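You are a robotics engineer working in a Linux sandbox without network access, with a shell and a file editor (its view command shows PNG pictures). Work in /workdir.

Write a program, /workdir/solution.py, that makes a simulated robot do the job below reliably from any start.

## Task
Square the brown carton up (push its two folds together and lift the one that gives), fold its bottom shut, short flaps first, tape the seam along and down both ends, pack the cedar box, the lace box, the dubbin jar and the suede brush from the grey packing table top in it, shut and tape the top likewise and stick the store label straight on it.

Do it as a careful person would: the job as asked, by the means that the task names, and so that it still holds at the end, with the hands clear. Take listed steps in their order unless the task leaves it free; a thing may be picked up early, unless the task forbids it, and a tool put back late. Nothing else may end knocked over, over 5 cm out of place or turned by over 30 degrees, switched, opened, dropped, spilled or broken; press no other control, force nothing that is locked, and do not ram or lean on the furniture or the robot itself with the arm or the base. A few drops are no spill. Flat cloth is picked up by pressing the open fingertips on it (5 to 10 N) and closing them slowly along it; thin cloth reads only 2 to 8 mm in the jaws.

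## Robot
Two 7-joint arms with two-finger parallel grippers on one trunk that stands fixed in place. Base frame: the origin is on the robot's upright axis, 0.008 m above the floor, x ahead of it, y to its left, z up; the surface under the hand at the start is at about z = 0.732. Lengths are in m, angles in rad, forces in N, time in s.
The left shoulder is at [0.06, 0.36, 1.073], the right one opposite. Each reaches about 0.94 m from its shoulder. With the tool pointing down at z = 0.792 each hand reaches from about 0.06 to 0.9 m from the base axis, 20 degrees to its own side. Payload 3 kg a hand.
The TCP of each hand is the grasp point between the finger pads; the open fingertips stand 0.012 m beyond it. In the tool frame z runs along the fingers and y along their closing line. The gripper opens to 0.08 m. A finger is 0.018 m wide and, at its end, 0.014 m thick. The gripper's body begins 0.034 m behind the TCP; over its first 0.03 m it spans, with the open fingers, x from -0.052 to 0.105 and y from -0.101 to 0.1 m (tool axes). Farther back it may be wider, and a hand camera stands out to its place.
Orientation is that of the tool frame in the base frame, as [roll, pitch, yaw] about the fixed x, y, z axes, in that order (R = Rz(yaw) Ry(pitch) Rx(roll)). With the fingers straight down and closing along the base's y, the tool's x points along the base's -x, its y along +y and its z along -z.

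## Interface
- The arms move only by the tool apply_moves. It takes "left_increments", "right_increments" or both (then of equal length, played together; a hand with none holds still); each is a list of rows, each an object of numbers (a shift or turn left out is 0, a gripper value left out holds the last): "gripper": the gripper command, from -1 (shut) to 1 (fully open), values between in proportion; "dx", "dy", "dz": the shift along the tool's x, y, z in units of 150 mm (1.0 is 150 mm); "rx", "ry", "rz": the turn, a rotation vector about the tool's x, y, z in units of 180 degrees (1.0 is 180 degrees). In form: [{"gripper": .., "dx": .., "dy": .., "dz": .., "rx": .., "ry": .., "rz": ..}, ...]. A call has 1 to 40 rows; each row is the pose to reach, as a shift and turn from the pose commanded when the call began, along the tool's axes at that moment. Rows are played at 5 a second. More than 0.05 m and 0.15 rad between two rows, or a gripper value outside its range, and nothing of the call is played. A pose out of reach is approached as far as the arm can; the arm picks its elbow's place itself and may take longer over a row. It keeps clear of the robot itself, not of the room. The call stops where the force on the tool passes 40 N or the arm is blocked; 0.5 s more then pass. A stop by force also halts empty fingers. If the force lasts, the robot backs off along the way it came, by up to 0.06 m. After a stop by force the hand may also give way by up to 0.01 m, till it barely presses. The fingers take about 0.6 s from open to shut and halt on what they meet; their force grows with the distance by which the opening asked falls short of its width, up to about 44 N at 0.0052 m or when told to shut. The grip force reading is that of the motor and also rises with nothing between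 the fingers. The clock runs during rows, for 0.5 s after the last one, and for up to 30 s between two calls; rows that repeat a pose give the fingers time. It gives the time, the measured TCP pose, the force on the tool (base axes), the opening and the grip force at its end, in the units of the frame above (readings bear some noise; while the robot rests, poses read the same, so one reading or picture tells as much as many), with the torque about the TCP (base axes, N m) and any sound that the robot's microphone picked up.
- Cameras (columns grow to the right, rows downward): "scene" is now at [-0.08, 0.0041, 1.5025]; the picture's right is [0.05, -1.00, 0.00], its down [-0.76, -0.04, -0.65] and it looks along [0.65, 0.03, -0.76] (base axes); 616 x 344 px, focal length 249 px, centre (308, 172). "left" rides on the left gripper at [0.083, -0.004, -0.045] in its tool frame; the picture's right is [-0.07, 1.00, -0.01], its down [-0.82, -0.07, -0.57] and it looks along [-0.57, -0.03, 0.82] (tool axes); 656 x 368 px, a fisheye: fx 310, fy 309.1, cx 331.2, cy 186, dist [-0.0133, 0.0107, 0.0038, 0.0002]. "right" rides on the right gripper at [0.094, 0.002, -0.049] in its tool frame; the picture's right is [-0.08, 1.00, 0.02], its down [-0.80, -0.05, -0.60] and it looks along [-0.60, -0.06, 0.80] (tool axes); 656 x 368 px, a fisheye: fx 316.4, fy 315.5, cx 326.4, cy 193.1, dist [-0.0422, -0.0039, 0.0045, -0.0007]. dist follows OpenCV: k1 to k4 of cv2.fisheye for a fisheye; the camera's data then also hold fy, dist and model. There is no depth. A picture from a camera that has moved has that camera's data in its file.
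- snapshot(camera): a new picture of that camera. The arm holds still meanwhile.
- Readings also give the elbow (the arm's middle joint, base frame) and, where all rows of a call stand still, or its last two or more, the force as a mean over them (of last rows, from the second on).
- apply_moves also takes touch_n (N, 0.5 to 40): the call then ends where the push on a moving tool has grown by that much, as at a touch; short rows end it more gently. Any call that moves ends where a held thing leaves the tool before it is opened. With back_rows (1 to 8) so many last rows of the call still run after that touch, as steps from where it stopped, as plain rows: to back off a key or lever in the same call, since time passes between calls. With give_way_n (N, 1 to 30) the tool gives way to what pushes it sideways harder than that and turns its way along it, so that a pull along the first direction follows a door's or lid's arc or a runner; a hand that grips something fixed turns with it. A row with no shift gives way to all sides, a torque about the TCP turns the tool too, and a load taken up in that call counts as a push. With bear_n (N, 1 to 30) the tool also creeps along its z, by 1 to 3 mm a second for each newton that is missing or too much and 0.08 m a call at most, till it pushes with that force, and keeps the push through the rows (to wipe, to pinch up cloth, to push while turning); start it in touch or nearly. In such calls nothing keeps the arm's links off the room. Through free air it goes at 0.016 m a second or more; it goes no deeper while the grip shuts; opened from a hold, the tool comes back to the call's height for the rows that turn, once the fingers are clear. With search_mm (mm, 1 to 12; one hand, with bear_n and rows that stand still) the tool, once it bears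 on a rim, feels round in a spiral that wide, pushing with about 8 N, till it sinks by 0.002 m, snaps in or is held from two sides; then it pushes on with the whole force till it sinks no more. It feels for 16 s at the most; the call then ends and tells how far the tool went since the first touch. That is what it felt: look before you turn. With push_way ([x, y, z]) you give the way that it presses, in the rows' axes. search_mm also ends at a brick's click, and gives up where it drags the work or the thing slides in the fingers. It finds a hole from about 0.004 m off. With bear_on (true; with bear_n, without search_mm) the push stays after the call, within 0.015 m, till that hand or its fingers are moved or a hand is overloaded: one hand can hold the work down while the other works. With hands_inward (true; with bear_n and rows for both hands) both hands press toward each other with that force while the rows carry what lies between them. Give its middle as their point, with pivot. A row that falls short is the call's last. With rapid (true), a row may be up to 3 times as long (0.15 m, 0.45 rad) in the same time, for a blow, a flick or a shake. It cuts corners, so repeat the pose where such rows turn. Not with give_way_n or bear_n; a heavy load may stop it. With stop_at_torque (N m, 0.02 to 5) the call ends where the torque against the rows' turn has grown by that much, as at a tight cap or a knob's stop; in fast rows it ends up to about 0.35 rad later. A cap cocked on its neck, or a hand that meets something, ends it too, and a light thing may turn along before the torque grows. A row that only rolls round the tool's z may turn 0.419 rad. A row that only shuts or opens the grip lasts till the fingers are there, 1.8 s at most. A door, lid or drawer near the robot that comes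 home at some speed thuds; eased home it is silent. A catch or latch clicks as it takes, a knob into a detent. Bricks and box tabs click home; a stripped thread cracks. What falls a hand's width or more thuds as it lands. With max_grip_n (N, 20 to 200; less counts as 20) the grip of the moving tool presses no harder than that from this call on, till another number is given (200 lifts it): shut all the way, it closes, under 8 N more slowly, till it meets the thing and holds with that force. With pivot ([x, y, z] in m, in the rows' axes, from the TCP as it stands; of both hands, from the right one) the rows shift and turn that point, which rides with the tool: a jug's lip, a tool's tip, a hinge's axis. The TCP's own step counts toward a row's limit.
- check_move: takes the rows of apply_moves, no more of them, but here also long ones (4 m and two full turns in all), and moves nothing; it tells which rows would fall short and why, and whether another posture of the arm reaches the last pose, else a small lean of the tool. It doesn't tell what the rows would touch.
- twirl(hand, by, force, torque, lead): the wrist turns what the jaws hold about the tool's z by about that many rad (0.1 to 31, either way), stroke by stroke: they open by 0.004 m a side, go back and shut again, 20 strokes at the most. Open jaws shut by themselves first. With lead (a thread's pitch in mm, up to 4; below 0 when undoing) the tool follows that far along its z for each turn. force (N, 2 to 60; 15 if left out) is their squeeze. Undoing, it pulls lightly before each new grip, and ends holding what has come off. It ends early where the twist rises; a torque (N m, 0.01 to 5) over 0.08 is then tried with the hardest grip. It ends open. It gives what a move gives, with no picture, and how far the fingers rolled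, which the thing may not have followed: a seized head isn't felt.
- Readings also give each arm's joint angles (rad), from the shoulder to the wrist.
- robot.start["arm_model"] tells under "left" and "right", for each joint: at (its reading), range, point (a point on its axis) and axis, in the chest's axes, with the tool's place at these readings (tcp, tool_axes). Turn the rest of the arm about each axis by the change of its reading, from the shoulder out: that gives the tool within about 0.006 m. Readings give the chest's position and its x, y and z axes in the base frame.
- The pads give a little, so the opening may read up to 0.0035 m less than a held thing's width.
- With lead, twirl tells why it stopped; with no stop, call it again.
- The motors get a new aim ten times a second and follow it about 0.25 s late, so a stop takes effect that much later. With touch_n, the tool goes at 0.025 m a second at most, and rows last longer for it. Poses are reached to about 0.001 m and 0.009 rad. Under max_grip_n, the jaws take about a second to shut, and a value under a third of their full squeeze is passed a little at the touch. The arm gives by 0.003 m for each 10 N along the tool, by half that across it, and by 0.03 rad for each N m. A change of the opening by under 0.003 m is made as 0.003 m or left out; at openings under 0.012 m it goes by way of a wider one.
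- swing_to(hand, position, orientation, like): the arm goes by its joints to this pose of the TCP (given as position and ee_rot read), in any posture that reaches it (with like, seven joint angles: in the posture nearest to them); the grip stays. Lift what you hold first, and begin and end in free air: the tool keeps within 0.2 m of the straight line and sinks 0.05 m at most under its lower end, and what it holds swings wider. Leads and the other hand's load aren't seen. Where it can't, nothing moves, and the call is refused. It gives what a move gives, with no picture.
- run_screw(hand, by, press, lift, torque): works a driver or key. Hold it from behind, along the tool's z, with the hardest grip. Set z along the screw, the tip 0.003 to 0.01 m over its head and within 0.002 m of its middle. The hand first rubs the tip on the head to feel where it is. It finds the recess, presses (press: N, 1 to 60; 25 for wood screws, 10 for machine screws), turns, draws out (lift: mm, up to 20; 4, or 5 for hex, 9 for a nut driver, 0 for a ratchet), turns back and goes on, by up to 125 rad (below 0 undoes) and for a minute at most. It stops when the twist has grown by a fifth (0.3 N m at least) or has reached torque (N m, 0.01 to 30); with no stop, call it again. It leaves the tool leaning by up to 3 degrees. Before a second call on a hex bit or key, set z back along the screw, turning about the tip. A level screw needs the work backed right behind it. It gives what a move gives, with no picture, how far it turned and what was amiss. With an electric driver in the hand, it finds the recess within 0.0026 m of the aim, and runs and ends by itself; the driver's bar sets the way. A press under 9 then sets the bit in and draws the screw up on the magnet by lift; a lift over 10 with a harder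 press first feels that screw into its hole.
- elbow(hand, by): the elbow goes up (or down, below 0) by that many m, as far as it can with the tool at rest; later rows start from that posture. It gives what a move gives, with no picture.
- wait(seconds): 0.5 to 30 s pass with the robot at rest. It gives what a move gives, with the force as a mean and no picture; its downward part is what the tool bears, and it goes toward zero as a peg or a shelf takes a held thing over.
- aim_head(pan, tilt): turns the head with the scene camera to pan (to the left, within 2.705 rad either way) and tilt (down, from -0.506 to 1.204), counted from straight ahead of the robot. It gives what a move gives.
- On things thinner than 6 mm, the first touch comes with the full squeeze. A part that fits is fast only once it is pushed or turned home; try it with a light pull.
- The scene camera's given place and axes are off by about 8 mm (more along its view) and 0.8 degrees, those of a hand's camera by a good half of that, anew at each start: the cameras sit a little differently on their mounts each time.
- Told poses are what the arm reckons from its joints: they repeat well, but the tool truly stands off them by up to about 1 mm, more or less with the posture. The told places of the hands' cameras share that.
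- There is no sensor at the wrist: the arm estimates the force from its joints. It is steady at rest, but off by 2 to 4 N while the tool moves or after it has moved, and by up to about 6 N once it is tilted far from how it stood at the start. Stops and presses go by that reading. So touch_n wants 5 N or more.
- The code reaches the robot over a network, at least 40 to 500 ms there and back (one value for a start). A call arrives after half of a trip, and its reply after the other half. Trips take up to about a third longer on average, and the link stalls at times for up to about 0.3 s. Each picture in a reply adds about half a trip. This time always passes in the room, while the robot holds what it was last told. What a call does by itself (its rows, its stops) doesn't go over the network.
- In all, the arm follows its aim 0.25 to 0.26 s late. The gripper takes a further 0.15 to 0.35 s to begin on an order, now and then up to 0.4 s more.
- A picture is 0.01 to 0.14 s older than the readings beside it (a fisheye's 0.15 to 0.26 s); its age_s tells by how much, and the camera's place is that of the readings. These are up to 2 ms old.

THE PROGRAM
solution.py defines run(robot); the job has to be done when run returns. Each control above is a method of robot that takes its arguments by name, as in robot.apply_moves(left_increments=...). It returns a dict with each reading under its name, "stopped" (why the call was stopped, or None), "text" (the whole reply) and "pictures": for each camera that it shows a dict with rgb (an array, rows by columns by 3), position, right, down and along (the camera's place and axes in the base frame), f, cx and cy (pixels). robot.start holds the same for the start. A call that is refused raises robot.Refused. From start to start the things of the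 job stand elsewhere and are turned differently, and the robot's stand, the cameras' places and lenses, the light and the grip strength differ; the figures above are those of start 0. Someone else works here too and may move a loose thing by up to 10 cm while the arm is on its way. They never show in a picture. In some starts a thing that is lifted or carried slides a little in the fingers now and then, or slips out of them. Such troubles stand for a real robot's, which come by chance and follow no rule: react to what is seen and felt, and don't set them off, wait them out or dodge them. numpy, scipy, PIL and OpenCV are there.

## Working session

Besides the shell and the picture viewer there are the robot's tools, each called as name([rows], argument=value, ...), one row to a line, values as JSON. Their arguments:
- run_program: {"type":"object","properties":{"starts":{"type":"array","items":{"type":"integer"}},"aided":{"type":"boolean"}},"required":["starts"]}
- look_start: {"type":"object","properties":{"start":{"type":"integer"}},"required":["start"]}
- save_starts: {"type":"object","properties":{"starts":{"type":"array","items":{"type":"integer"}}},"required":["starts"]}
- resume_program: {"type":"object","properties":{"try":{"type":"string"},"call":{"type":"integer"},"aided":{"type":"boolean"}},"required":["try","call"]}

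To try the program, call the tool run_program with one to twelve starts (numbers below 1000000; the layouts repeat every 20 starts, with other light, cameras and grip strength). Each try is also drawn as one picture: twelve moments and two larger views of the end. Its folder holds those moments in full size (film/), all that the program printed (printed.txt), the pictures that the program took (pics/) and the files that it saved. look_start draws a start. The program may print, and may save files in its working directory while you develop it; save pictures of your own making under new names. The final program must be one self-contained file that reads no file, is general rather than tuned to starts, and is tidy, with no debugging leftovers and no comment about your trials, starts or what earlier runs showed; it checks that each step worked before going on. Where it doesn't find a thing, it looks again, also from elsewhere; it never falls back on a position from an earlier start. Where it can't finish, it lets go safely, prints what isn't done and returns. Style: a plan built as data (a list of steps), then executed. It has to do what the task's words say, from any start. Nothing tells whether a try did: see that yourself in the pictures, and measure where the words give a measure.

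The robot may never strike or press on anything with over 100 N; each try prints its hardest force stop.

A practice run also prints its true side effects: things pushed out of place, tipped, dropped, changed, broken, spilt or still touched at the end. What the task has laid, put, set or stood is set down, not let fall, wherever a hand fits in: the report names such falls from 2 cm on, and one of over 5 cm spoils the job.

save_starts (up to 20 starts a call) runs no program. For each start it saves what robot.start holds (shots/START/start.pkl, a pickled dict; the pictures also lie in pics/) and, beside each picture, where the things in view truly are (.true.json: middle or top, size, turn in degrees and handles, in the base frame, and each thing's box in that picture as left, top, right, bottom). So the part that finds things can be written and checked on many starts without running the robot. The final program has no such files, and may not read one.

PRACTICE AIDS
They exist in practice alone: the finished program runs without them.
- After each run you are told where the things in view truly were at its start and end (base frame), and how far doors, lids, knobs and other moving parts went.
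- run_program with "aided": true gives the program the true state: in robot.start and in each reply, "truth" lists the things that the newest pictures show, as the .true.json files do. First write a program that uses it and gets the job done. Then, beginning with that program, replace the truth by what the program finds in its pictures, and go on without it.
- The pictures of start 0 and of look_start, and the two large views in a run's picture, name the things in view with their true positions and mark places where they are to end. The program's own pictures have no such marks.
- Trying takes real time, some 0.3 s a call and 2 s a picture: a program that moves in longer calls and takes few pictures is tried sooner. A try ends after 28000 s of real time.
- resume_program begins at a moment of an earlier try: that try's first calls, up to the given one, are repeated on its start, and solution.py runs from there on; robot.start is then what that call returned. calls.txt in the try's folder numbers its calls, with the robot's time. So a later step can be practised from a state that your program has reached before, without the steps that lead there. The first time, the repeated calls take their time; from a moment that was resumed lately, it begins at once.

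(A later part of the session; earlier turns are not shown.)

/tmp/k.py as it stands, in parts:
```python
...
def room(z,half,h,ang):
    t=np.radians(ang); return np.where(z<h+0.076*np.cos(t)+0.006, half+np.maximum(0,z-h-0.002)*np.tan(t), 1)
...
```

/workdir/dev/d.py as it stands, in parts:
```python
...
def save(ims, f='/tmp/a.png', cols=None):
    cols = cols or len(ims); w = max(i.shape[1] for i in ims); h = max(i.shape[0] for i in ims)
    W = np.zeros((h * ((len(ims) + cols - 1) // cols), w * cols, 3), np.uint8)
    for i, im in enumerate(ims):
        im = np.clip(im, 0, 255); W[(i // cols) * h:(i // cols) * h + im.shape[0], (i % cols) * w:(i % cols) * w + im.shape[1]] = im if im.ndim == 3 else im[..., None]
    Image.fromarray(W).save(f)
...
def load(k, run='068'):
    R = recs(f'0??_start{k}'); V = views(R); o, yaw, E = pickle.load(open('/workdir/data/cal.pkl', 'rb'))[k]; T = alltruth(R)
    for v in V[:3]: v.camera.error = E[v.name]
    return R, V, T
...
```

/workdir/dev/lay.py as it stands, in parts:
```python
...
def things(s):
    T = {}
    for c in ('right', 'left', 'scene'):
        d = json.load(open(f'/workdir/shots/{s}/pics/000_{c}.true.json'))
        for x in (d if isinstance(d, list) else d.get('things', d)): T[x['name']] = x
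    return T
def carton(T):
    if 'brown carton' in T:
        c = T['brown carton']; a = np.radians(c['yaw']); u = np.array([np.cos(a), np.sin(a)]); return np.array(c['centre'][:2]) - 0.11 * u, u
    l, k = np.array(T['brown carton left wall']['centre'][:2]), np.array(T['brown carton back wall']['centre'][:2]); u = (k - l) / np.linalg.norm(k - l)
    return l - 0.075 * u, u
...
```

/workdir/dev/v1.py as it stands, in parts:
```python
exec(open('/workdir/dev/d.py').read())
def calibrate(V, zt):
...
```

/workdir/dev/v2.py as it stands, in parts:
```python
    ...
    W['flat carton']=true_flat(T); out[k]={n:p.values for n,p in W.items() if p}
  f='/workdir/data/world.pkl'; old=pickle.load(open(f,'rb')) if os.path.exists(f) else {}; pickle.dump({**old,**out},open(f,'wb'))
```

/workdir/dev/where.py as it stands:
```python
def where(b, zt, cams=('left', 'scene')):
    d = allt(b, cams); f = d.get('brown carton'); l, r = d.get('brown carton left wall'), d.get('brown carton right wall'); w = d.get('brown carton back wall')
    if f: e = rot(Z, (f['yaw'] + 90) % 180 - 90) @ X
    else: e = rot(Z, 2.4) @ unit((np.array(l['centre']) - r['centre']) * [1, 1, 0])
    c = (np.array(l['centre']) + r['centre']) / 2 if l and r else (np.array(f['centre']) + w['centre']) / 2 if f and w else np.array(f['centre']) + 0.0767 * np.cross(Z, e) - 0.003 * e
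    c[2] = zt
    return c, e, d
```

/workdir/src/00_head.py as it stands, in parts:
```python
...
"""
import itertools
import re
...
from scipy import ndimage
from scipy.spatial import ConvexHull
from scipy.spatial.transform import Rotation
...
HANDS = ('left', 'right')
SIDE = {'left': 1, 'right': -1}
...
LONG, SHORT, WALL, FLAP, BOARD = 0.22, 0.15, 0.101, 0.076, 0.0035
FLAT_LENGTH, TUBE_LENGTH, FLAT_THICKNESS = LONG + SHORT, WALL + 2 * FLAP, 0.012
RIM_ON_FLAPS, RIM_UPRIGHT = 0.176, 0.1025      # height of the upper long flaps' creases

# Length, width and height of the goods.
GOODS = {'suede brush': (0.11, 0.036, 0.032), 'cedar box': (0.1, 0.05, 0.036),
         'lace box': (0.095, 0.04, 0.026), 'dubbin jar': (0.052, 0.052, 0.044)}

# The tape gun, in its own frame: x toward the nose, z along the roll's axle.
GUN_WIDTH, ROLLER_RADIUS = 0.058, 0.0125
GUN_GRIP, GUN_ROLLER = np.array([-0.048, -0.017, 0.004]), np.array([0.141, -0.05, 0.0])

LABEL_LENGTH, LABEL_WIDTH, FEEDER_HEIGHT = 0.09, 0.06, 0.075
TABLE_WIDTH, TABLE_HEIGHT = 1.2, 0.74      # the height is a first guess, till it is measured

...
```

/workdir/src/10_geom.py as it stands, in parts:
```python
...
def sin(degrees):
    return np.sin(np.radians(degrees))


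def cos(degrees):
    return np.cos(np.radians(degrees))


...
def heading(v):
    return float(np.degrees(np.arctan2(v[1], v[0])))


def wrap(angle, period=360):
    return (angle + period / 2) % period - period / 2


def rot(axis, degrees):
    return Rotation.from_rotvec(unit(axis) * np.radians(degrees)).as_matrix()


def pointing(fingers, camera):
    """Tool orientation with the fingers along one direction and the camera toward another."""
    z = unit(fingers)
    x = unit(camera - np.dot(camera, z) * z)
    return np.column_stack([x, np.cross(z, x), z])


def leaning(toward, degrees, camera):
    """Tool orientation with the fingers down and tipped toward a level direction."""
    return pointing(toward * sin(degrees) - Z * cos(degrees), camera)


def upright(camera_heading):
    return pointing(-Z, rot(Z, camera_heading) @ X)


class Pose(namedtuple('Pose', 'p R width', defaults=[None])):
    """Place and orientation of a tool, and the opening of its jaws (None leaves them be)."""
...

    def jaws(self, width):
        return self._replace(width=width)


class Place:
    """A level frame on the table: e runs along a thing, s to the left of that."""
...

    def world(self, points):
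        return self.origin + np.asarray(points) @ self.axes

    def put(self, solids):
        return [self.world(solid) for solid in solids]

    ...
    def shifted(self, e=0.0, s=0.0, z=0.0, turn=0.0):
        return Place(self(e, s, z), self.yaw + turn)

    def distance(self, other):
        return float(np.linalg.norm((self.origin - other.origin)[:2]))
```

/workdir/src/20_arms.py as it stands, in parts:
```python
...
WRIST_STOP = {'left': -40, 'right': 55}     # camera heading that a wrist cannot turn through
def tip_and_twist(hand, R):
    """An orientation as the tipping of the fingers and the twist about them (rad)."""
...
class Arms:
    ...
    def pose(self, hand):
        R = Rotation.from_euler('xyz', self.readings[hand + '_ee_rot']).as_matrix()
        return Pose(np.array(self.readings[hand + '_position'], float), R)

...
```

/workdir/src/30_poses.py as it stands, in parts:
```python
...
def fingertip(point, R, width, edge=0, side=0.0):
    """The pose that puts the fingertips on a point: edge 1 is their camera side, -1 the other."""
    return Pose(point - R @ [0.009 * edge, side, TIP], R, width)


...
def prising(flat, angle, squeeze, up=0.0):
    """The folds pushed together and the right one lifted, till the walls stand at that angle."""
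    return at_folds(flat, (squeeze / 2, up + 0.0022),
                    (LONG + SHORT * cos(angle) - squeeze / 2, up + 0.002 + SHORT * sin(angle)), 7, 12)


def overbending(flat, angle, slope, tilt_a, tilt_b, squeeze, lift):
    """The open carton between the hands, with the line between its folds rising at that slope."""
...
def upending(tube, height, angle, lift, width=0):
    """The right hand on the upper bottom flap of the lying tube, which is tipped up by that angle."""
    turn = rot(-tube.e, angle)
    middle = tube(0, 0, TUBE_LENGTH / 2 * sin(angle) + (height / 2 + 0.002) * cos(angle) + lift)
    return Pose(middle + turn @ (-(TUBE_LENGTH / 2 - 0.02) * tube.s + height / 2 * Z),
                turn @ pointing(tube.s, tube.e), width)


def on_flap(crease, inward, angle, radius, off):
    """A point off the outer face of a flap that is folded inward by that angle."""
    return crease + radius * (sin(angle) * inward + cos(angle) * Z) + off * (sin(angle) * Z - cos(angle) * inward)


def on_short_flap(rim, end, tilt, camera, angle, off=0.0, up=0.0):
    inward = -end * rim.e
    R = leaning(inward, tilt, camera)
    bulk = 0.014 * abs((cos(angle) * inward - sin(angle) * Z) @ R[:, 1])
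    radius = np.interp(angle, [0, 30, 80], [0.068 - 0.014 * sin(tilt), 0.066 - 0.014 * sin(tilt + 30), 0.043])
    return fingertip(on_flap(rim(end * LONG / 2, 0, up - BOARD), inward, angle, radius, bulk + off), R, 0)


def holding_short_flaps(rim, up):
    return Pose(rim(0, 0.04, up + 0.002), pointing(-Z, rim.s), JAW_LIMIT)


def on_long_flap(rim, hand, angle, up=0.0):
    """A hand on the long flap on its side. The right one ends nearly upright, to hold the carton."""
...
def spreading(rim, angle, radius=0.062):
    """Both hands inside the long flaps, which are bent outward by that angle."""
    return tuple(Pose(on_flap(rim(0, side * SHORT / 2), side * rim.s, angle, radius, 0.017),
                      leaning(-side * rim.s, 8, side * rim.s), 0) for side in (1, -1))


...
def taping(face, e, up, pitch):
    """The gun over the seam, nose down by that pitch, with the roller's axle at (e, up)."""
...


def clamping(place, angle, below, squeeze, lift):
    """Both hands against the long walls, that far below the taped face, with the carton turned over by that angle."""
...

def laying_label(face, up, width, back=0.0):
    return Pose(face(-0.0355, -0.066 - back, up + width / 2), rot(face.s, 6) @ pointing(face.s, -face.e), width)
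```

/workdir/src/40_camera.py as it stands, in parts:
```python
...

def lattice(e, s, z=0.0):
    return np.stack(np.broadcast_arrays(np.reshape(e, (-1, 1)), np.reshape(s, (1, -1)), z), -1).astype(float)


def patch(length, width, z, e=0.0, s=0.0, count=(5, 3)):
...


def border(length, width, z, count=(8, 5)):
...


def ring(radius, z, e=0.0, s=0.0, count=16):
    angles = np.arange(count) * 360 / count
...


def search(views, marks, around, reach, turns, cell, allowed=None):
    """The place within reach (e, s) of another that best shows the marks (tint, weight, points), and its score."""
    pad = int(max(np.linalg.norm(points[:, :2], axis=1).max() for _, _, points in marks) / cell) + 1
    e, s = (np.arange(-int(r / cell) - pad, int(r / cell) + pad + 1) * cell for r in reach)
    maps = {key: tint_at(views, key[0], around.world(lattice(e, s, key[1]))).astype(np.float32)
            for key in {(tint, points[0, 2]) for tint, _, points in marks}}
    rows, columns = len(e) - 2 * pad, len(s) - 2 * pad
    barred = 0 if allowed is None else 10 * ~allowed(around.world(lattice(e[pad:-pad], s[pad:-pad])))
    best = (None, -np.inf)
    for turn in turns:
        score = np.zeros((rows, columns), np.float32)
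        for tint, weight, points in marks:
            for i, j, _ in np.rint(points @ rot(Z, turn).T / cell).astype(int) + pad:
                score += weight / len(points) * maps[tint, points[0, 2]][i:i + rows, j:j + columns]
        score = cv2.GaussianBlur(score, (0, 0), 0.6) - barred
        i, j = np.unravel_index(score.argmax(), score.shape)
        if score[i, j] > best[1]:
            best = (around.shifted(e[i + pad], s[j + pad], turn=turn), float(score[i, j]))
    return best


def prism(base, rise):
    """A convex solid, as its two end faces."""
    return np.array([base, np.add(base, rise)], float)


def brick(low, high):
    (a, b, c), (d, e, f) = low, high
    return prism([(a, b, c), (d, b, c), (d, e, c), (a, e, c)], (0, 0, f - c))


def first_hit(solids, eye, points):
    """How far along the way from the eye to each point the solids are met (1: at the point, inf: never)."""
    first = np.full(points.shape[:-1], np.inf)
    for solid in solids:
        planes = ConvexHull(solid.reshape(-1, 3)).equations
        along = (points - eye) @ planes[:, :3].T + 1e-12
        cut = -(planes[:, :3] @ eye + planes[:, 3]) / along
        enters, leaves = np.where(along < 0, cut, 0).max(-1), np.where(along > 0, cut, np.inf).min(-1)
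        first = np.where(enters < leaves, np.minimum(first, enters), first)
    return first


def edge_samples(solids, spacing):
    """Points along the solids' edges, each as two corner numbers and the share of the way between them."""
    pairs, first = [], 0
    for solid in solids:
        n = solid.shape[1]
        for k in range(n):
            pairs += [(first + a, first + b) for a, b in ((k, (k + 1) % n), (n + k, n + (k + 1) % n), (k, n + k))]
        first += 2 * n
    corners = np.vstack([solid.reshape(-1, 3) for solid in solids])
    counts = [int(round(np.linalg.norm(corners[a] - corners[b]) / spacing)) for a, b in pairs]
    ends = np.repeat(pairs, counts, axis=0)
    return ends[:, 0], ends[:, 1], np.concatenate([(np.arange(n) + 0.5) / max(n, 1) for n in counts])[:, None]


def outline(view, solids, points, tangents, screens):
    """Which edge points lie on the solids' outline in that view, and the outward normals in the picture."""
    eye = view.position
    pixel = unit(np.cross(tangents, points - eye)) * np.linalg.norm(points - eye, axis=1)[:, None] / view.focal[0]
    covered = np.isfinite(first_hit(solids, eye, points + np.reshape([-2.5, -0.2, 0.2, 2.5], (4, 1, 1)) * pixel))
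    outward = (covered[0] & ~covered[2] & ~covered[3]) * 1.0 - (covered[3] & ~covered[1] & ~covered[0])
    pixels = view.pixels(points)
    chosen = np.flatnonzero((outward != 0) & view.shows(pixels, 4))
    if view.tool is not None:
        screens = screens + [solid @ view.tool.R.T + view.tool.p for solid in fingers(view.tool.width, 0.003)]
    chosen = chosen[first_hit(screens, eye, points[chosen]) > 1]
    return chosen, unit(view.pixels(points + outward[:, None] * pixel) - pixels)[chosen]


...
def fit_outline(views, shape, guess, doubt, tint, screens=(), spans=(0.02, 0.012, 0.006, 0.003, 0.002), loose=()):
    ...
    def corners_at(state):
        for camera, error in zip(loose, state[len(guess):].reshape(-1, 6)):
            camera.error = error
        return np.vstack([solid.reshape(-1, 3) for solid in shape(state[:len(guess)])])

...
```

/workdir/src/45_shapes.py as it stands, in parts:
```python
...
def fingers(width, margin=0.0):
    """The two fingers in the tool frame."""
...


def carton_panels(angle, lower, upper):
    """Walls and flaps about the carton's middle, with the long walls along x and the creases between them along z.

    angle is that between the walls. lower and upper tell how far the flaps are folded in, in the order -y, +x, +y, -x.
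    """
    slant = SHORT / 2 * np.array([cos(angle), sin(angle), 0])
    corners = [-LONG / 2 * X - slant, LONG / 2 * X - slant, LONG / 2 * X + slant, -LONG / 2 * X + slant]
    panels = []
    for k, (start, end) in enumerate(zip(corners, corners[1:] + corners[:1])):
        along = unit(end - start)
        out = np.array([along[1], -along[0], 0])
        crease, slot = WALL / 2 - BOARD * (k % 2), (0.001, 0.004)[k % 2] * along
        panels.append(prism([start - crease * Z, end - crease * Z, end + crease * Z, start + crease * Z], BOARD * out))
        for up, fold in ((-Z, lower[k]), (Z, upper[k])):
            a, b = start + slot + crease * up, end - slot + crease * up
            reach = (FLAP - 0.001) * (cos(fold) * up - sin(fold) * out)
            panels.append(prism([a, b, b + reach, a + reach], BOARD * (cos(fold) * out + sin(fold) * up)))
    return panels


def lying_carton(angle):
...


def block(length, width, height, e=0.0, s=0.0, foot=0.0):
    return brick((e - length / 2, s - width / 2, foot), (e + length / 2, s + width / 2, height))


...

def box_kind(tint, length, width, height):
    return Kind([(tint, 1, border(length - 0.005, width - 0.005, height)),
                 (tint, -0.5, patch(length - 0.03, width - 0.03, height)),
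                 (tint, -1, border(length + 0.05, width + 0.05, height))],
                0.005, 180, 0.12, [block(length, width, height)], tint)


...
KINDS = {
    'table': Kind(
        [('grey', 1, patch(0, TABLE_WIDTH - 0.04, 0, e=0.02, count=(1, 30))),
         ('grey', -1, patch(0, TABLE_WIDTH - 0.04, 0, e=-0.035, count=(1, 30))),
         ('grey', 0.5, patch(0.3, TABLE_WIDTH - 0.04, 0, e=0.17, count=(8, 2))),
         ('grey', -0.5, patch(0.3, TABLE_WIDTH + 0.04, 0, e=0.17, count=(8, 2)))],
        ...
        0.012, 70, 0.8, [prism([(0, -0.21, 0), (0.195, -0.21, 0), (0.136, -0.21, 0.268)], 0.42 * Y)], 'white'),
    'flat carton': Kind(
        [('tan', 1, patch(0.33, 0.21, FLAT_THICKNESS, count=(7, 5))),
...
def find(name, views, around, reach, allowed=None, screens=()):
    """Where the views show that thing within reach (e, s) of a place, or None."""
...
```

```bash
cd /workdir
python3 - <<'EOF'
s=open('src/40_camera.py').read()
a=s.index("def prism(base"); b=s.index("def outline(view")
s=s[:a]+s[b:]
s=s.replace("np.vstack([solid.reshape(-1, 3) for solid in shape(state[:len(guess)])])","corners_of(shape(state[:len(guess)]))")
a=s.index("def lattice("); b=s.index("def search(")
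pts=s[a:b]; s=s[:a]+s[b:]
open('src/40_camera.py','w').write(s)
g=open('src/10_geom.py').read()
g=g.replace("""    def distance(self, other):""","""    def toward(self, other, share, turn_share=None):
        turn = wrap(other.yaw - self.yaw) * (share if turn_share is None else turn_share)
        return Place(self.origin + share * (other.origin - self.origin), self.yaw + turn)

    def distance(self, other):""")
g+='''ORIGIN = Place((0, 0, 0), 0)


'''+pts+'''def prism(base, rise):
    """A convex solid, as its two end faces."""
    return np.array([base, np.add(base, rise)], float)


def block(length, width, top, e=0.0, s=0.0, foot=0.0):
    return prism(patch(length, width, foot, e, s, (2, 2))[[0, 1, 3, 2]], (top - foot) * Z)


def drum(radius, top, e=0.0, s=0.0, foot=0.0):
    return prism(ring(radius, foot, e, s), (top - foot) * Z)


def corners_of(solids):
    return np.vstack([solid.reshape(-1, 3) for solid in solids])


def planes_of(solid):
    planes = np.unique(ConvexHull(solid.reshape(-1, 3)).equations.round(7), axis=0)
    return planes[:, :3], planes[:, 3]


def edge_samples(solids, spacing):
    """Points along the solids' edges, each as two corner numbers and the share of the way between them."""
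    pairs, first = [], 0
    for solid in solids:
        n = solid.shape[1]
        for k in range(n):
            pairs += [(first + a, first + b) for a, b in ((k, (k + 1) % n), (n + k, n + (k + 1) % n), (k, n + k))]
        first += 2 * n
    corners = corners_of(solids)
    counts = [int(round(np.linalg.norm(corners[a] - corners[b]) / spacing)) for a, b in pairs]
    ends = np.repeat(pairs, counts, axis=0)
    return ends[:, 0], ends[:, 1], np.concatenate([(np.arange(n) + 0.5) / max(n, 1) for n in counts])[:, None]


def wireframe(solids):
    corners, (a, b, share) = corners_of(solids), edge_samples(solids, 0.025)
    return np.vstack([corners, corners[a] + share * (corners[b] - corners[a])])


def first_hit(solids, eye, points):
    """How far along the way from the eye to each point the solids are met (1: at the point, inf: never)."""
    first = np.full(points.shape[:-1], np.inf)
    for normals, offsets in map(planes_of, solids):
        along = (points - eye) @ normals.T + 1e-12
        cut = -(normals @ eye + offsets) / along
        enters, leaves = np.where(along < 0, cut, 0).max(-1), np.where(along > 0, cut, np.inf).min(-1)
        first = np.where(enters < leaves, np.minimum(first, enters), first)
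    return first


def clearance(points, solids):
    """The least gap between each set of points and the solids. Heights are better known, so they count threefold."""
    scale = np.array([1, 1, 3])
    return np.min([(points @ (normals * scale).T + offsets).max(-1).min(-1)
                   for normals, offsets in (planes_of(solid * scale) for solid in solids)], axis=0)


'''
g=g.replace("    def jaws(self, width):","    def world(self, points):\n        return self.p + np.asarray(points) @ self.R.T\n\n    def jaws(self, width):")
open('src/10_geom.py','w').write(g)
s=open('src/45_shapes.py').read()
a=s.index("def block("); b=s.index("def box_kind")
s=s[:a]+s[b:]
s=s.replace("def carton_panels(",'''def hand_points(width):
    """Points that outline a hand in the tool frame: fingers, palm, plug, camera and wrist."""
    return wireframe(fingers(width) + [block(0.042, 0.204, -0.06, foot=-0.035), block(0.06, 0.204, -0.105, foot=-0.06),
                                       block(0.024, 0.03, -0.09, -0.04, foot=-0.045),
                                       block(0.04, 0.034, -0.09, 0.099, foot=-0.052), drum(0.05, -0.27, foot=-0.105)])


def carton_panels(''')
s=s.replace("def box_kind",'''def standing_carton(rim, angle, flaps):
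    lower = [0 if rim == RIM_ON_FLAPS else 90] * 4
    return [panel + (rim - WALL / 2) * Z for panel in carton_panels(angle, lower, flaps)]


def box_kind''')
open('src/45_shapes.py','w').write(s)
s=open('src/40_camera.py').read()
s=s.replace("[solid @ view.tool.R.T + view.tool.p for solid in","[view.tool.world(solid) for solid in")
open('src/40_camera.py','w').write(s)

s=open('src/00_head.py').read()
a=s.index("# Length, width and height of the goods"); b=s.index("# The tape gun")
s=s[:a]+'''# The goods: their size; how far from the middle, how deep and at what lean they are gripped;
# and the roll, tilt and place (e, s, up) of the hand that sets them down in the carton.
Good = namedtuple('Good', 'size grip stow')
GOODS = {'suede brush': Good((0.11, 0.036, 0.032), (0.02, 0.004, 17), (-33, 25, 0.0, 0.017, 0.053)),
         'cedar box': Good((0.1, 0.05, 0.036), (0.015, 0.004, 12), (0, 20, 0.004, 0.013, 0.05)),
         'lace box': Good((0.095, 0.04, 0.026), (0.008, 0.004, 15), (-33, 15, 0.0, 0.008, 0.072)),
         'dubbin jar': Good((0.052, 0.052, 0.044), (0.0, 0.008, 8), (0, 8, 0.003, 0.002, 0.083))}

'''+s[b:]
open('src/00_head.py','w').write(s)
s=open('src/45_shapes.py').read()
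for n in ('cedar box','lace box','suede brush'): s=s.replace(f"*GOODS['{n}']",f"*GOODS['{n}'].size")
open('src/45_shapes.py','w').write(s)
s=open('src/30_poses.py').read()
a=s.index("def laying_label")
s=s[:a]+'''def gripping(name, place, turn, lean=None):
    """The left hand round one of the goods, with its camera turned by that angle from the thing's length."""
    (_, width, height), (off_middle, depth, packing_lean), _ = GOODS[name]
    along = place.shifted(turn=turn)
    return Pose(along(off_middle, 0, height - depth), leaning(along.e, packing_lean if lean is None else lean, along.e),
                width + 0.024)


def peeling(label, side, out, up, width):
    """The right hand at a front corner of the label, with its lower pad that far to the side and above the feeder."""
    R = leaning(-side * label.s, 57, label.e)
    return Pose(label(0.0355, side * out, FEEDER_HEIGHT + up) + R[:, 1] * np.sign(R[2, 1]) * width / 2, R, width)


def laying_label(face, side, up, width, back=0.0):
    return Pose(face(-side * 0.0355, -0.066 - back, up + width / 2), rot(face.s, 6 * side) @ pointing(face.s, -side * face.e), width)


'''
open('src/30_poses.py','w').write(s)
EOF
cat > src/50_layout.py <<'EOF'
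# ---------------------------------------------------------------- making room

SHOULDER = {hand: np.array([0.06, 0.36 * SIDE[hand], 1.073]) for hand in HANDS}
ARM_FOLDED, ARM_STRETCHED = 0.215, 0.712      # from the shoulder to the wrist
TUBE_TURN, STAND_TURN = -60, -90              # of the lying and of the newly stood carton, from the work place
SPREAD = (-55, 0, -55, 0)                     # the top flaps while the carton is packed


def slack(hand, points, directions):
    """How much an arm has to spare, folding or stretching, with its TCP at the points and its fingers along the directions."""
    arm = points - 0.207 * directions - SHOULDER[hand]
    axial = (arm * directions).sum(-1)
    length = np.hypot(axial, np.sqrt((arm ** 2).sum(-1) - axial ** 2) - 0.088)
    return np.min(np.minimum(length - ARM_FOLDED, ARM_STRETCHED - length))


def slack_at(place, poses):
    """The least slack of {hand: poses} that are given about the origin and carried out at that place."""
    return min(slack(hand, place.world([pose.p for pose in path]), np.array([pose.R[:, 2] for pose in path]) @ place.axes)
               for hand, path in poses.items())


def ease(hand, pose, solids):
    """The least margin that a pose leaves: to the solids, to the arm's reach and to the stops of the wrist."""
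    twist = np.degrees(tip_and_twist(hand, pose.R)[2])
    from_middle = abs(twist - heading(pose.p - SHOULDER[hand]) - 180 + 45 * SIDE[hand])
    from_stop = min(164 - from_middle, abs(wrap(twist - WRIST_STOP[hand])))
    return min(clearance(pose.world(hand_points(pose.width)), solids), slack(hand, pose.p, pose.R[:, 2]), from_stop / 1000)


def underside(*clouds):
    """Of many points, the lowest over each small square of the table."""
    points = np.vstack(clouds)
    points = points[np.argsort(points[:, 2])]
    return points[np.unique(np.rint(points[:, :2] / 0.015), axis=0, return_index=True)[1]]


def swept(poses):
    return [pose.world(hand_points(pose.width or 0)) for path in poses.values() for pose in path]


def on_table(table, points):
    """How far points lie inside the table's front and side edges."""
    local = table.local(points)
    return np.minimum(local[..., 0], TABLE_WIDTH / 2 - np.abs(local[..., 1]))


def lack(margin, wanted):
    return (np.maximum(wanted - np.asarray(margin), 0) / 0.01) ** 2


def squaring_needs():
    """The poses that squaring up takes, and the room, about the flat carton."""
    pairs = [prising(ORIGIN, 2, -0.02), prising(ORIGIN, 2, 0.012), prising(ORIGIN, 45, 0),
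             overbending(ORIGIN, 90, 0, 25, 12, 0, 0), overbending(ORIGIN, 130, 0, 42, 12, 0, 0)]
    poses = dict(zip(HANDS, zip(*pairs)))
    return poses, underside(patch(FLAT_LENGTH, TUBE_LENGTH, 0, count=(13, 9)), *swept(poses))


def working_needs():
    """The poses that all later steps take, and the room, about the work place."""
    rim, tube = ORIGIN.shifted(z=RIM_UPRIGHT), ORIGIN.shifted(turn=TUBE_TURN)
    pairs = [clamping(ORIGIN, angle, below, squeeze, 0) for below, angles in ((0.025, range(0, 91, 15)), (0.088, range(90, 181, 15)))
             for angle in angles for squeeze in (0, -0.015)]
    pairs += [prising(tube.shifted(0.04), 62, -0.03), spreading(rim, 105)]
    pairs += [tuple(on_long_flap(rim, hand, -80) for hand in HANDS)]
    pairs += [on_top_short_flaps(rim, angle, 0.02) for angle in (0, 119)]
    guns = [taping(ORIGIN.shifted(z=height + BOARD), *stage) for height in (RIM_ON_FLAPS, RIM_UPRIGHT)
            for stage in ((0.14, -0.055, 88), (0.14, 0.03, 88), (0.02, 0.012, 88), (-0.11, 0.012, 40), (-0.14, -0.05, 35))]
    left, right = zip(*pairs)
    poses = {'left': left, 'right': [*right, *guns, upending(tube.shifted(s=-0.05), 0.135, 0, 0)]}
    gun = (wireframe(KINDS['tape gun'].solids) - GUN_GRIP) @ upright(180)
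    cartons = [tube.world(wireframe(lying_carton(62))), wireframe(standing_carton(RIM_UPRIGHT, 90, (-105, 0, -105, 0))),
               *(ring(radius, 0, count=32) for radius in np.arange(0.01, 0.17, 0.03))]
    return poses, underside(*swept(poses), *(pose.world(gun) for pose in guns), *cartons)


def sliding_path(start, goal, count=7):
    """The flat carton on its way; it gets clear of its neighbours before most of the turn."""
    return [start.toward(goal, min(1.5 * share, 1), share ** 1.5) for share in np.linspace(0, 1, count)]


def solids_of(things, names):
    return [solid for name in names for solid in things[name].put(KINDS[name].solids)]


def in_the_way(things, name, room):
    return clearance(room, solids_of(things, [name])) < 0.015


def cheapest(places, first_costs, further_cost):
    """The place of the least whole cost; the further cost is worked out only where it can matter."""
    best, least = None, np.inf
    for k in np.argsort(first_costs)[:600]:
        if first_costs[k] >= least:
            break
        cost = first_costs[k] + further_cost(places[k])
        if cost < least:
            best, least = places[k], cost
    return best


def choose_work_place(things):
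    table, (poses, room) = things['table'], working_needs()
    fixtures = solids_of(things, FIXTURES)
    places = [Place((x, y, table.origin[2]), yaw)
              for x in np.arange(0.44, 0.65, 0.01) for y in np.arange(0.02, 0.34, 0.01) for yaw in (-6, -3, 0, 4)]
    costs = [lack(slack_at(place, poses), 0.025) + lack(on_table(table, place.world(patch(LONG, SHORT, 0))).min(), 0.02)
             + 8 * np.linalg.norm(place.origin[:2] - (0.55, 0.08)) + 0.03 * abs(place.yaw) for place in places]
    return cheapest(places, costs, lambda place: lack(clearance(place.world(room), fixtures), 0.03)
                    + 0.3 * sum(in_the_way(things, name, place.world(room)) for name in GOODS))


def choose_squaring_place(things, work):
    table, flat, (poses, room) = things['table'], things['flat carton'], squaring_needs()
    fixtures, sheet = solids_of(things, FIXTURES), border(FLAT_LENGTH, TUBE_LENGTH, 0.01, (14, 8))
    gap = min(clearance(flat.world(sheet), fixtures), 0.01)
    staying = [name for name in GOODS if not in_the_way(things, name, work.world(working_needs()[1]))]
    places = [flat] + [Place(work(e, s), yaw) for e in np.arange(-0.1, 0.11, 0.02) for s in np.arange(-0.1, 0.15, 0.01)
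                       for yaw in range(-120, -59, 10)]
    costs = [lack(slack_at(place, poses), 0.03) + lack(on_table(table, place.world(patch(0.4, WALL, 0))).min(), 0.025)
             + 3 * place.distance(work) + (wrap(place.yaw + 85) / 40) ** 4 + 0.4 * (place is not flat)
             + place.distance(flat) + abs(wrap(place.yaw - flat.yaw)) / 200 for place in places]

    def further_cost(place):
        way = np.vstack([step.world(sheet) for step in sliding_path(flat, place)])
        return (lack(clearance(place.world(room), fixtures), 0.022) + lack(clearance(way, fixtures), gap)
                + 0.3 * sum(in_the_way(things, name, np.vstack([way, place.world(room)])) for name in staying))

    return cheapest(places, costs, further_cost)


def room_needed(things, squaring, work):
    sheet = patch(FLAT_LENGTH, TUBE_LENGTH, 0, count=(13, 9))
    return underside(work.world(working_needs()[1]), squaring.world(squaring_needs()[1]),
                     *(step.world(sheet) for step in sliding_path(things['flat carton'], squaring)))


def grip_turns(name):
    return range(0, 360, 30 if name == 'dubbin jar' else 180)


def easiest_grip(name, place, solids):
    """The turn of the hand that takes a thing best for packing, and the margin that it leaves."""
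    margins = {turn: ease('left', gripping(name, place, turn), solids) for turn in grip_turns(name)}
    turn = max(margins, key=lambda turn: min(margins[turn], 0.02) - abs(wrap(place.yaw + turn - 90)) / 1e5)
    return turn, margins[turn]


def round_open_carton(things, name, work):
    others = [other for other in things if other not in (name, 'flat carton')]
    return solids_of(things, others) + work.put([block(LONG + 0.03, SHORT + 0.15, RIM_UPRIGHT + FLAP)])


def can_stay(things, name, room, work):
    return not in_the_way(things, name, room) and easiest_grip(name, things[name], round_open_carton(things, name, work))[1] > 0.012


def choose_parking(things, name, room, work, margin):
    """The nearest spot out of the way from which a thing can be packed, with the turn and lean of a grip to get it there."""
    table, place, shape = things['table'], things[name], KINDS[name].solids
    now = solids_of(things, [other for other in things if other != name])
    later, outline_points = round_open_carton(things, name, work), wireframe(shape)
    grips = [(turn, lean) for lean in (8, 0, 20, -15, 32, -30) for turn in grip_turns(name)
             if ease('left', gripping(name, place, turn, lean), now) > margin][:8]
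    spots = [table.shifted(e, s, turn=turn) for e in np.arange(0.05, 0.5, 0.02) for s in np.arange(-0.1, 0.56, 0.02)
             for turn in range(0, 360, 30)]
    low = cKDTree(room[room[:, 2] < table.origin[2] + GOODS[name].size[2] + 0.007, :2])
    for spot in sorted(spots, key=lambda spot: spot.distance(place) + abs(wrap(spot.yaw - place.yaw)) / 2000) if grips else ():
        points = spot.world(outline_points)
        if (on_table(table, points).min() > 0.015 + margin and low.query(points[:, :2])[0].min() > 0.022
                and clearance(points, now) > 0.012 + 2 * margin and easiest_grip(name, spot, later)[1] > 0.016):
            for grip in grips:
                if ease('left', gripping(name, spot, *grip), now) > margin:
                    return spot, grip
    return None


EOF
python3 - <<'EOF'
import re
s=open('/workdir/src/30_poses.py').read()
a=s.index("def on_short_flap"); b=s.index("def holding_short_flaps")
s=s[:a]+'''def on_bottom_short_flaps(rim, angle, off=0.0, up=0.0):
    """Both hands on the short flaps of the carton that stands crosswise, leaning out past its upright long flaps."""
    return tuple(Pose(on_flap(rim(end * LONG / 2, -0.008, up - BOARD), -end * rim.e, angle, 0.042, 0.0175 + off),
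                      leaning(-end * rim.e, 42, -rim.s), 0) for end in (-1, 1))


def on_top_short_flaps(rim, angle, off=0.0, up=0.0):
    """The left hand on the far short flap and the right on the near one, equally far from the creases."""
    poses = []
    for end, tilt in ((1, 10), (-1, 40)):
        inward = -end * rim.e
        R = leaning(inward, tilt, end * rim.s)
        bulk = 0.014 * abs((cos(angle) * inward - sin(angle) * Z) @ R[:, 1])
        radius = np.interp(angle, [0, 30, 80], [0.068 - 0.014 * sin(tilt), 0.066 - 0.014 * sin(tilt + 30), 0.043])
        poses.append(fingertip(on_flap(rim(end * LONG / 2, 0, up - BOARD), inward, angle, radius, bulk + off), R, 0))
    return tuple(poses)


'''+s[b:]
open('/workdir/src/30_poses.py','w').write(s)
s=open('/workdir/src/00_head.py').read()
s=s.replace("import ConvexHull","import ConvexHull, cKDTree").replace("import itertools","import functools\nimport itertools")
s=s.replace("np.array([-0.048, -0.017, 0.004]), np.array([0.141, -0.05, 0.0])","np.array([-0.048, -0.017, 0.033]), np.array([0.141, -0.05, GUN_WIDTH / 2])")
s=s.replace("TABLE_WIDTH, TABLE_HEIGHT","FIXTURES = ('blue store box', 'green store box', 'leaflet', 'tape gun', 'label')\nTABLE_WIDTH, TABLE_HEIGHT")
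open('/workdir/src/00_head.py','w').write(s)
s=open('/workdir/src/45_shapes.py').read()
s=s.replace("def hand_points(","@functools.lru_cache(None)\ndef hand_points(")
open('/workdir/src/45_shapes.py','w').write(s)
s=open('/workdir/src/50_layout.py').read()
s=s.replace("def working_needs(","@functools.lru_cache(None)\ndef working_needs(")
open('/workdir/src/50_layout.py','w').write(s)
EOF
cat > dev/p1.py <<'EOF'
exec(open('/workdir/dev/d.py').read())
import time
Wd = pickle.load(open('/workdir/data/world.pkl', 'rb')); ims = []
def px(P): P = np.asarray(P).reshape(-1, 3); return np.c_[(0.85 - P[:, 1]) * 300, (1.1 - P[:, 0]) * 300].astype(np.int32)
def poly(im, solids, col):
    for s in solids: cv2.polylines(im, [cv2.convexHull(px(s))], True, col, 1)
for k in map(int, sys.argv[1:]):
    T = {n: Place(v[:3], v[3]) for n, v in Wd[k].items()}; t0 = time.time(); T0 = dict(T)
    w = choose_work_place(T); t1 = time.time(); f = choose_squaring_place(T, w); t2 = time.time(); room = room_needed(T, f, w); log = []
    for it in range(8):
        todo = [n for n in GOODS if not can_stay(T, n, room, w)]
        if not todo: break
        r = next(((n, m, r) for m in (0.012, 0.004) for n in todo for r in [choose_parking(T, n, room, w, m)] if r), None)
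        if r is None: log.append('STUCK ' + str(todo)); break
        log.append(f'{r[0][:4]} {r[1]} {T[r[0]].distance(r[2][0]):.2f} {r[2][1]}'); T[r[0]] = r[2][0]
    fx = solids_of(T, FIXTURES)
    print(k, 'work', w.values[[0, 1, 3]], 'cl %.3f sl %.3f' % (clearance(w.world(working_needs()[1]), fx), slack_at(w, working_needs()[0])), 'F', f.values[[0, 1, 3]].round(2), 'cl %.3f' % clearance(f.world(squaring_needs()[1]), fx), log, 't %.1f %.1f %.1f' % (t1 - t0, t2 - t1, time.time() - t2))
    im = np.full((280, 480, 3), 255, np.uint8); zt = w.origin[2]
    for p, z in zip(px(room), room[:, 2] - zt):
        if z < 0.08: cv2.circle(im, tuple(map(int, p)), 2, (255, 200, 200) if z < 0.05 else (225, 225, 225), -1)
    poly(im, T['table'].put([block(0.7, 1.2, 0.01, 0.35)]), (0, 0, 0)); poly(im, fx, (0, 0, 0)); poly(im, solids_of(T0, GOODS), (0, 0, 255)); poly(im, solids_of(T, GOODS), (0, 160, 0))
    sh = [block(.37, .253, .01)]; poly(im, T['flat carton'].put(sh), (200, 120, 0)); poly(im, f.put(sh), (255, 0, 255)); poly(im, w.put([block(.22, .15, .1)]), (255, 0, 0)); cv2.putText(im, str(k), (5, 15), 0, 0.5, (0, 0, 0)); ims.append(im)
save(ims, cols=4)
EOF
python3 dev/p1.py $(seq 100 109)
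```

```text
100 work [0.55 0.09 0.  ] cl 0.033 sl 0.062 F [  0.55   0.11 -60.  ] cl 0.022 ['lace 0.012 0.03 (180, 0)', 'dubb 0.012 0.16 (60, 8)', 'lace 0.004 0.12 (180, 8)'] t 0.7 0.3 3.1
101 work [0.55 0.08 0.  ] cl 0.034 sl 0.053 F [   0.53    0.09 -100.  ] cl 0.024 ['dubb 0.012 0.01 (0, 8)', 'ceda 0.004 0.01 (0, 8)'] t 0.3 0.4 0.9
102 work [0.5  0.08 0.  ] cl 0.028 sl 0.030 F [   0.5     0.07 -110.  ] cl 0.037 ['lace 0.012 0.22 (180, 8)', 'ceda 0.004 0.03 (180, -15)'] t 1.2 0.2 2.0
103 work [0.52 0.2  0.  ] cl 0.032 sl 0.065 F [   0.52    0.2  -100.  ] cl 0.038 ['lace 0.012 0.04 (0, 8)'] t 1.2 1.0 0.3
104 work [ 0.54  0.05 -3.  ] cl 0.047 sl 0.032 F [  0.58   0.05 -70.  ] cl 0.023 ['lace 0.012 0.09 (180, 8)'] t 0.6 1.5 0.3
105 work [0.54 0.07 0.  ] cl 0.076 sl 0.037 F [   0.54    0.02 -100.  ] cl 0.037 ['sued 0.012 0.02 (0, 8)', 'ceda 0.012 0.09 (180, 8)', 'lace 0.012 0.10 (180, -15)', 'dubb 0.012 0.30 (0, 8)'] t 0.6 0.2 15.2
106 work [0.55 0.13 0.  ] cl 0.032 sl 0.073 F [  0.51   0.19 -90.  ] cl 0.022 ['sued 0.012 0.01 (180, 8)', 'lace 0.012 0.16 (0, 8)'] t 0.5 1.7 1.6
107 work [0.56 0.07 0.  ] cl 0.055 sl 0.049 F [   0.58    0.05 -100.  ] cl 0.032 ['ceda 0.012 0.10 (0, 8)', 'lace 0.012 0.02 (180, -15)'] t 0.5 0.2 0.6
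108 work [0.53 0.11 0.  ] cl 0.029 sl 0.070 F [  0.61   0.14 -70.  ] cl 0.022 ['lace 0.012 0.09 (0, 8)'] t 1.0 0.8 0.3
109 work [0.55 0.06 0.  ] cl 0.042 sl 0.036 F [  0.55   0.04 -80.  ] cl 0.024 ['ceda 0.012 0.30 (180, 8)', 'lace 0.012 0.24 (180, 8)', 'dubb 0.012 0.38 (0, 8)'] t 1.4 0.2 5.9
```

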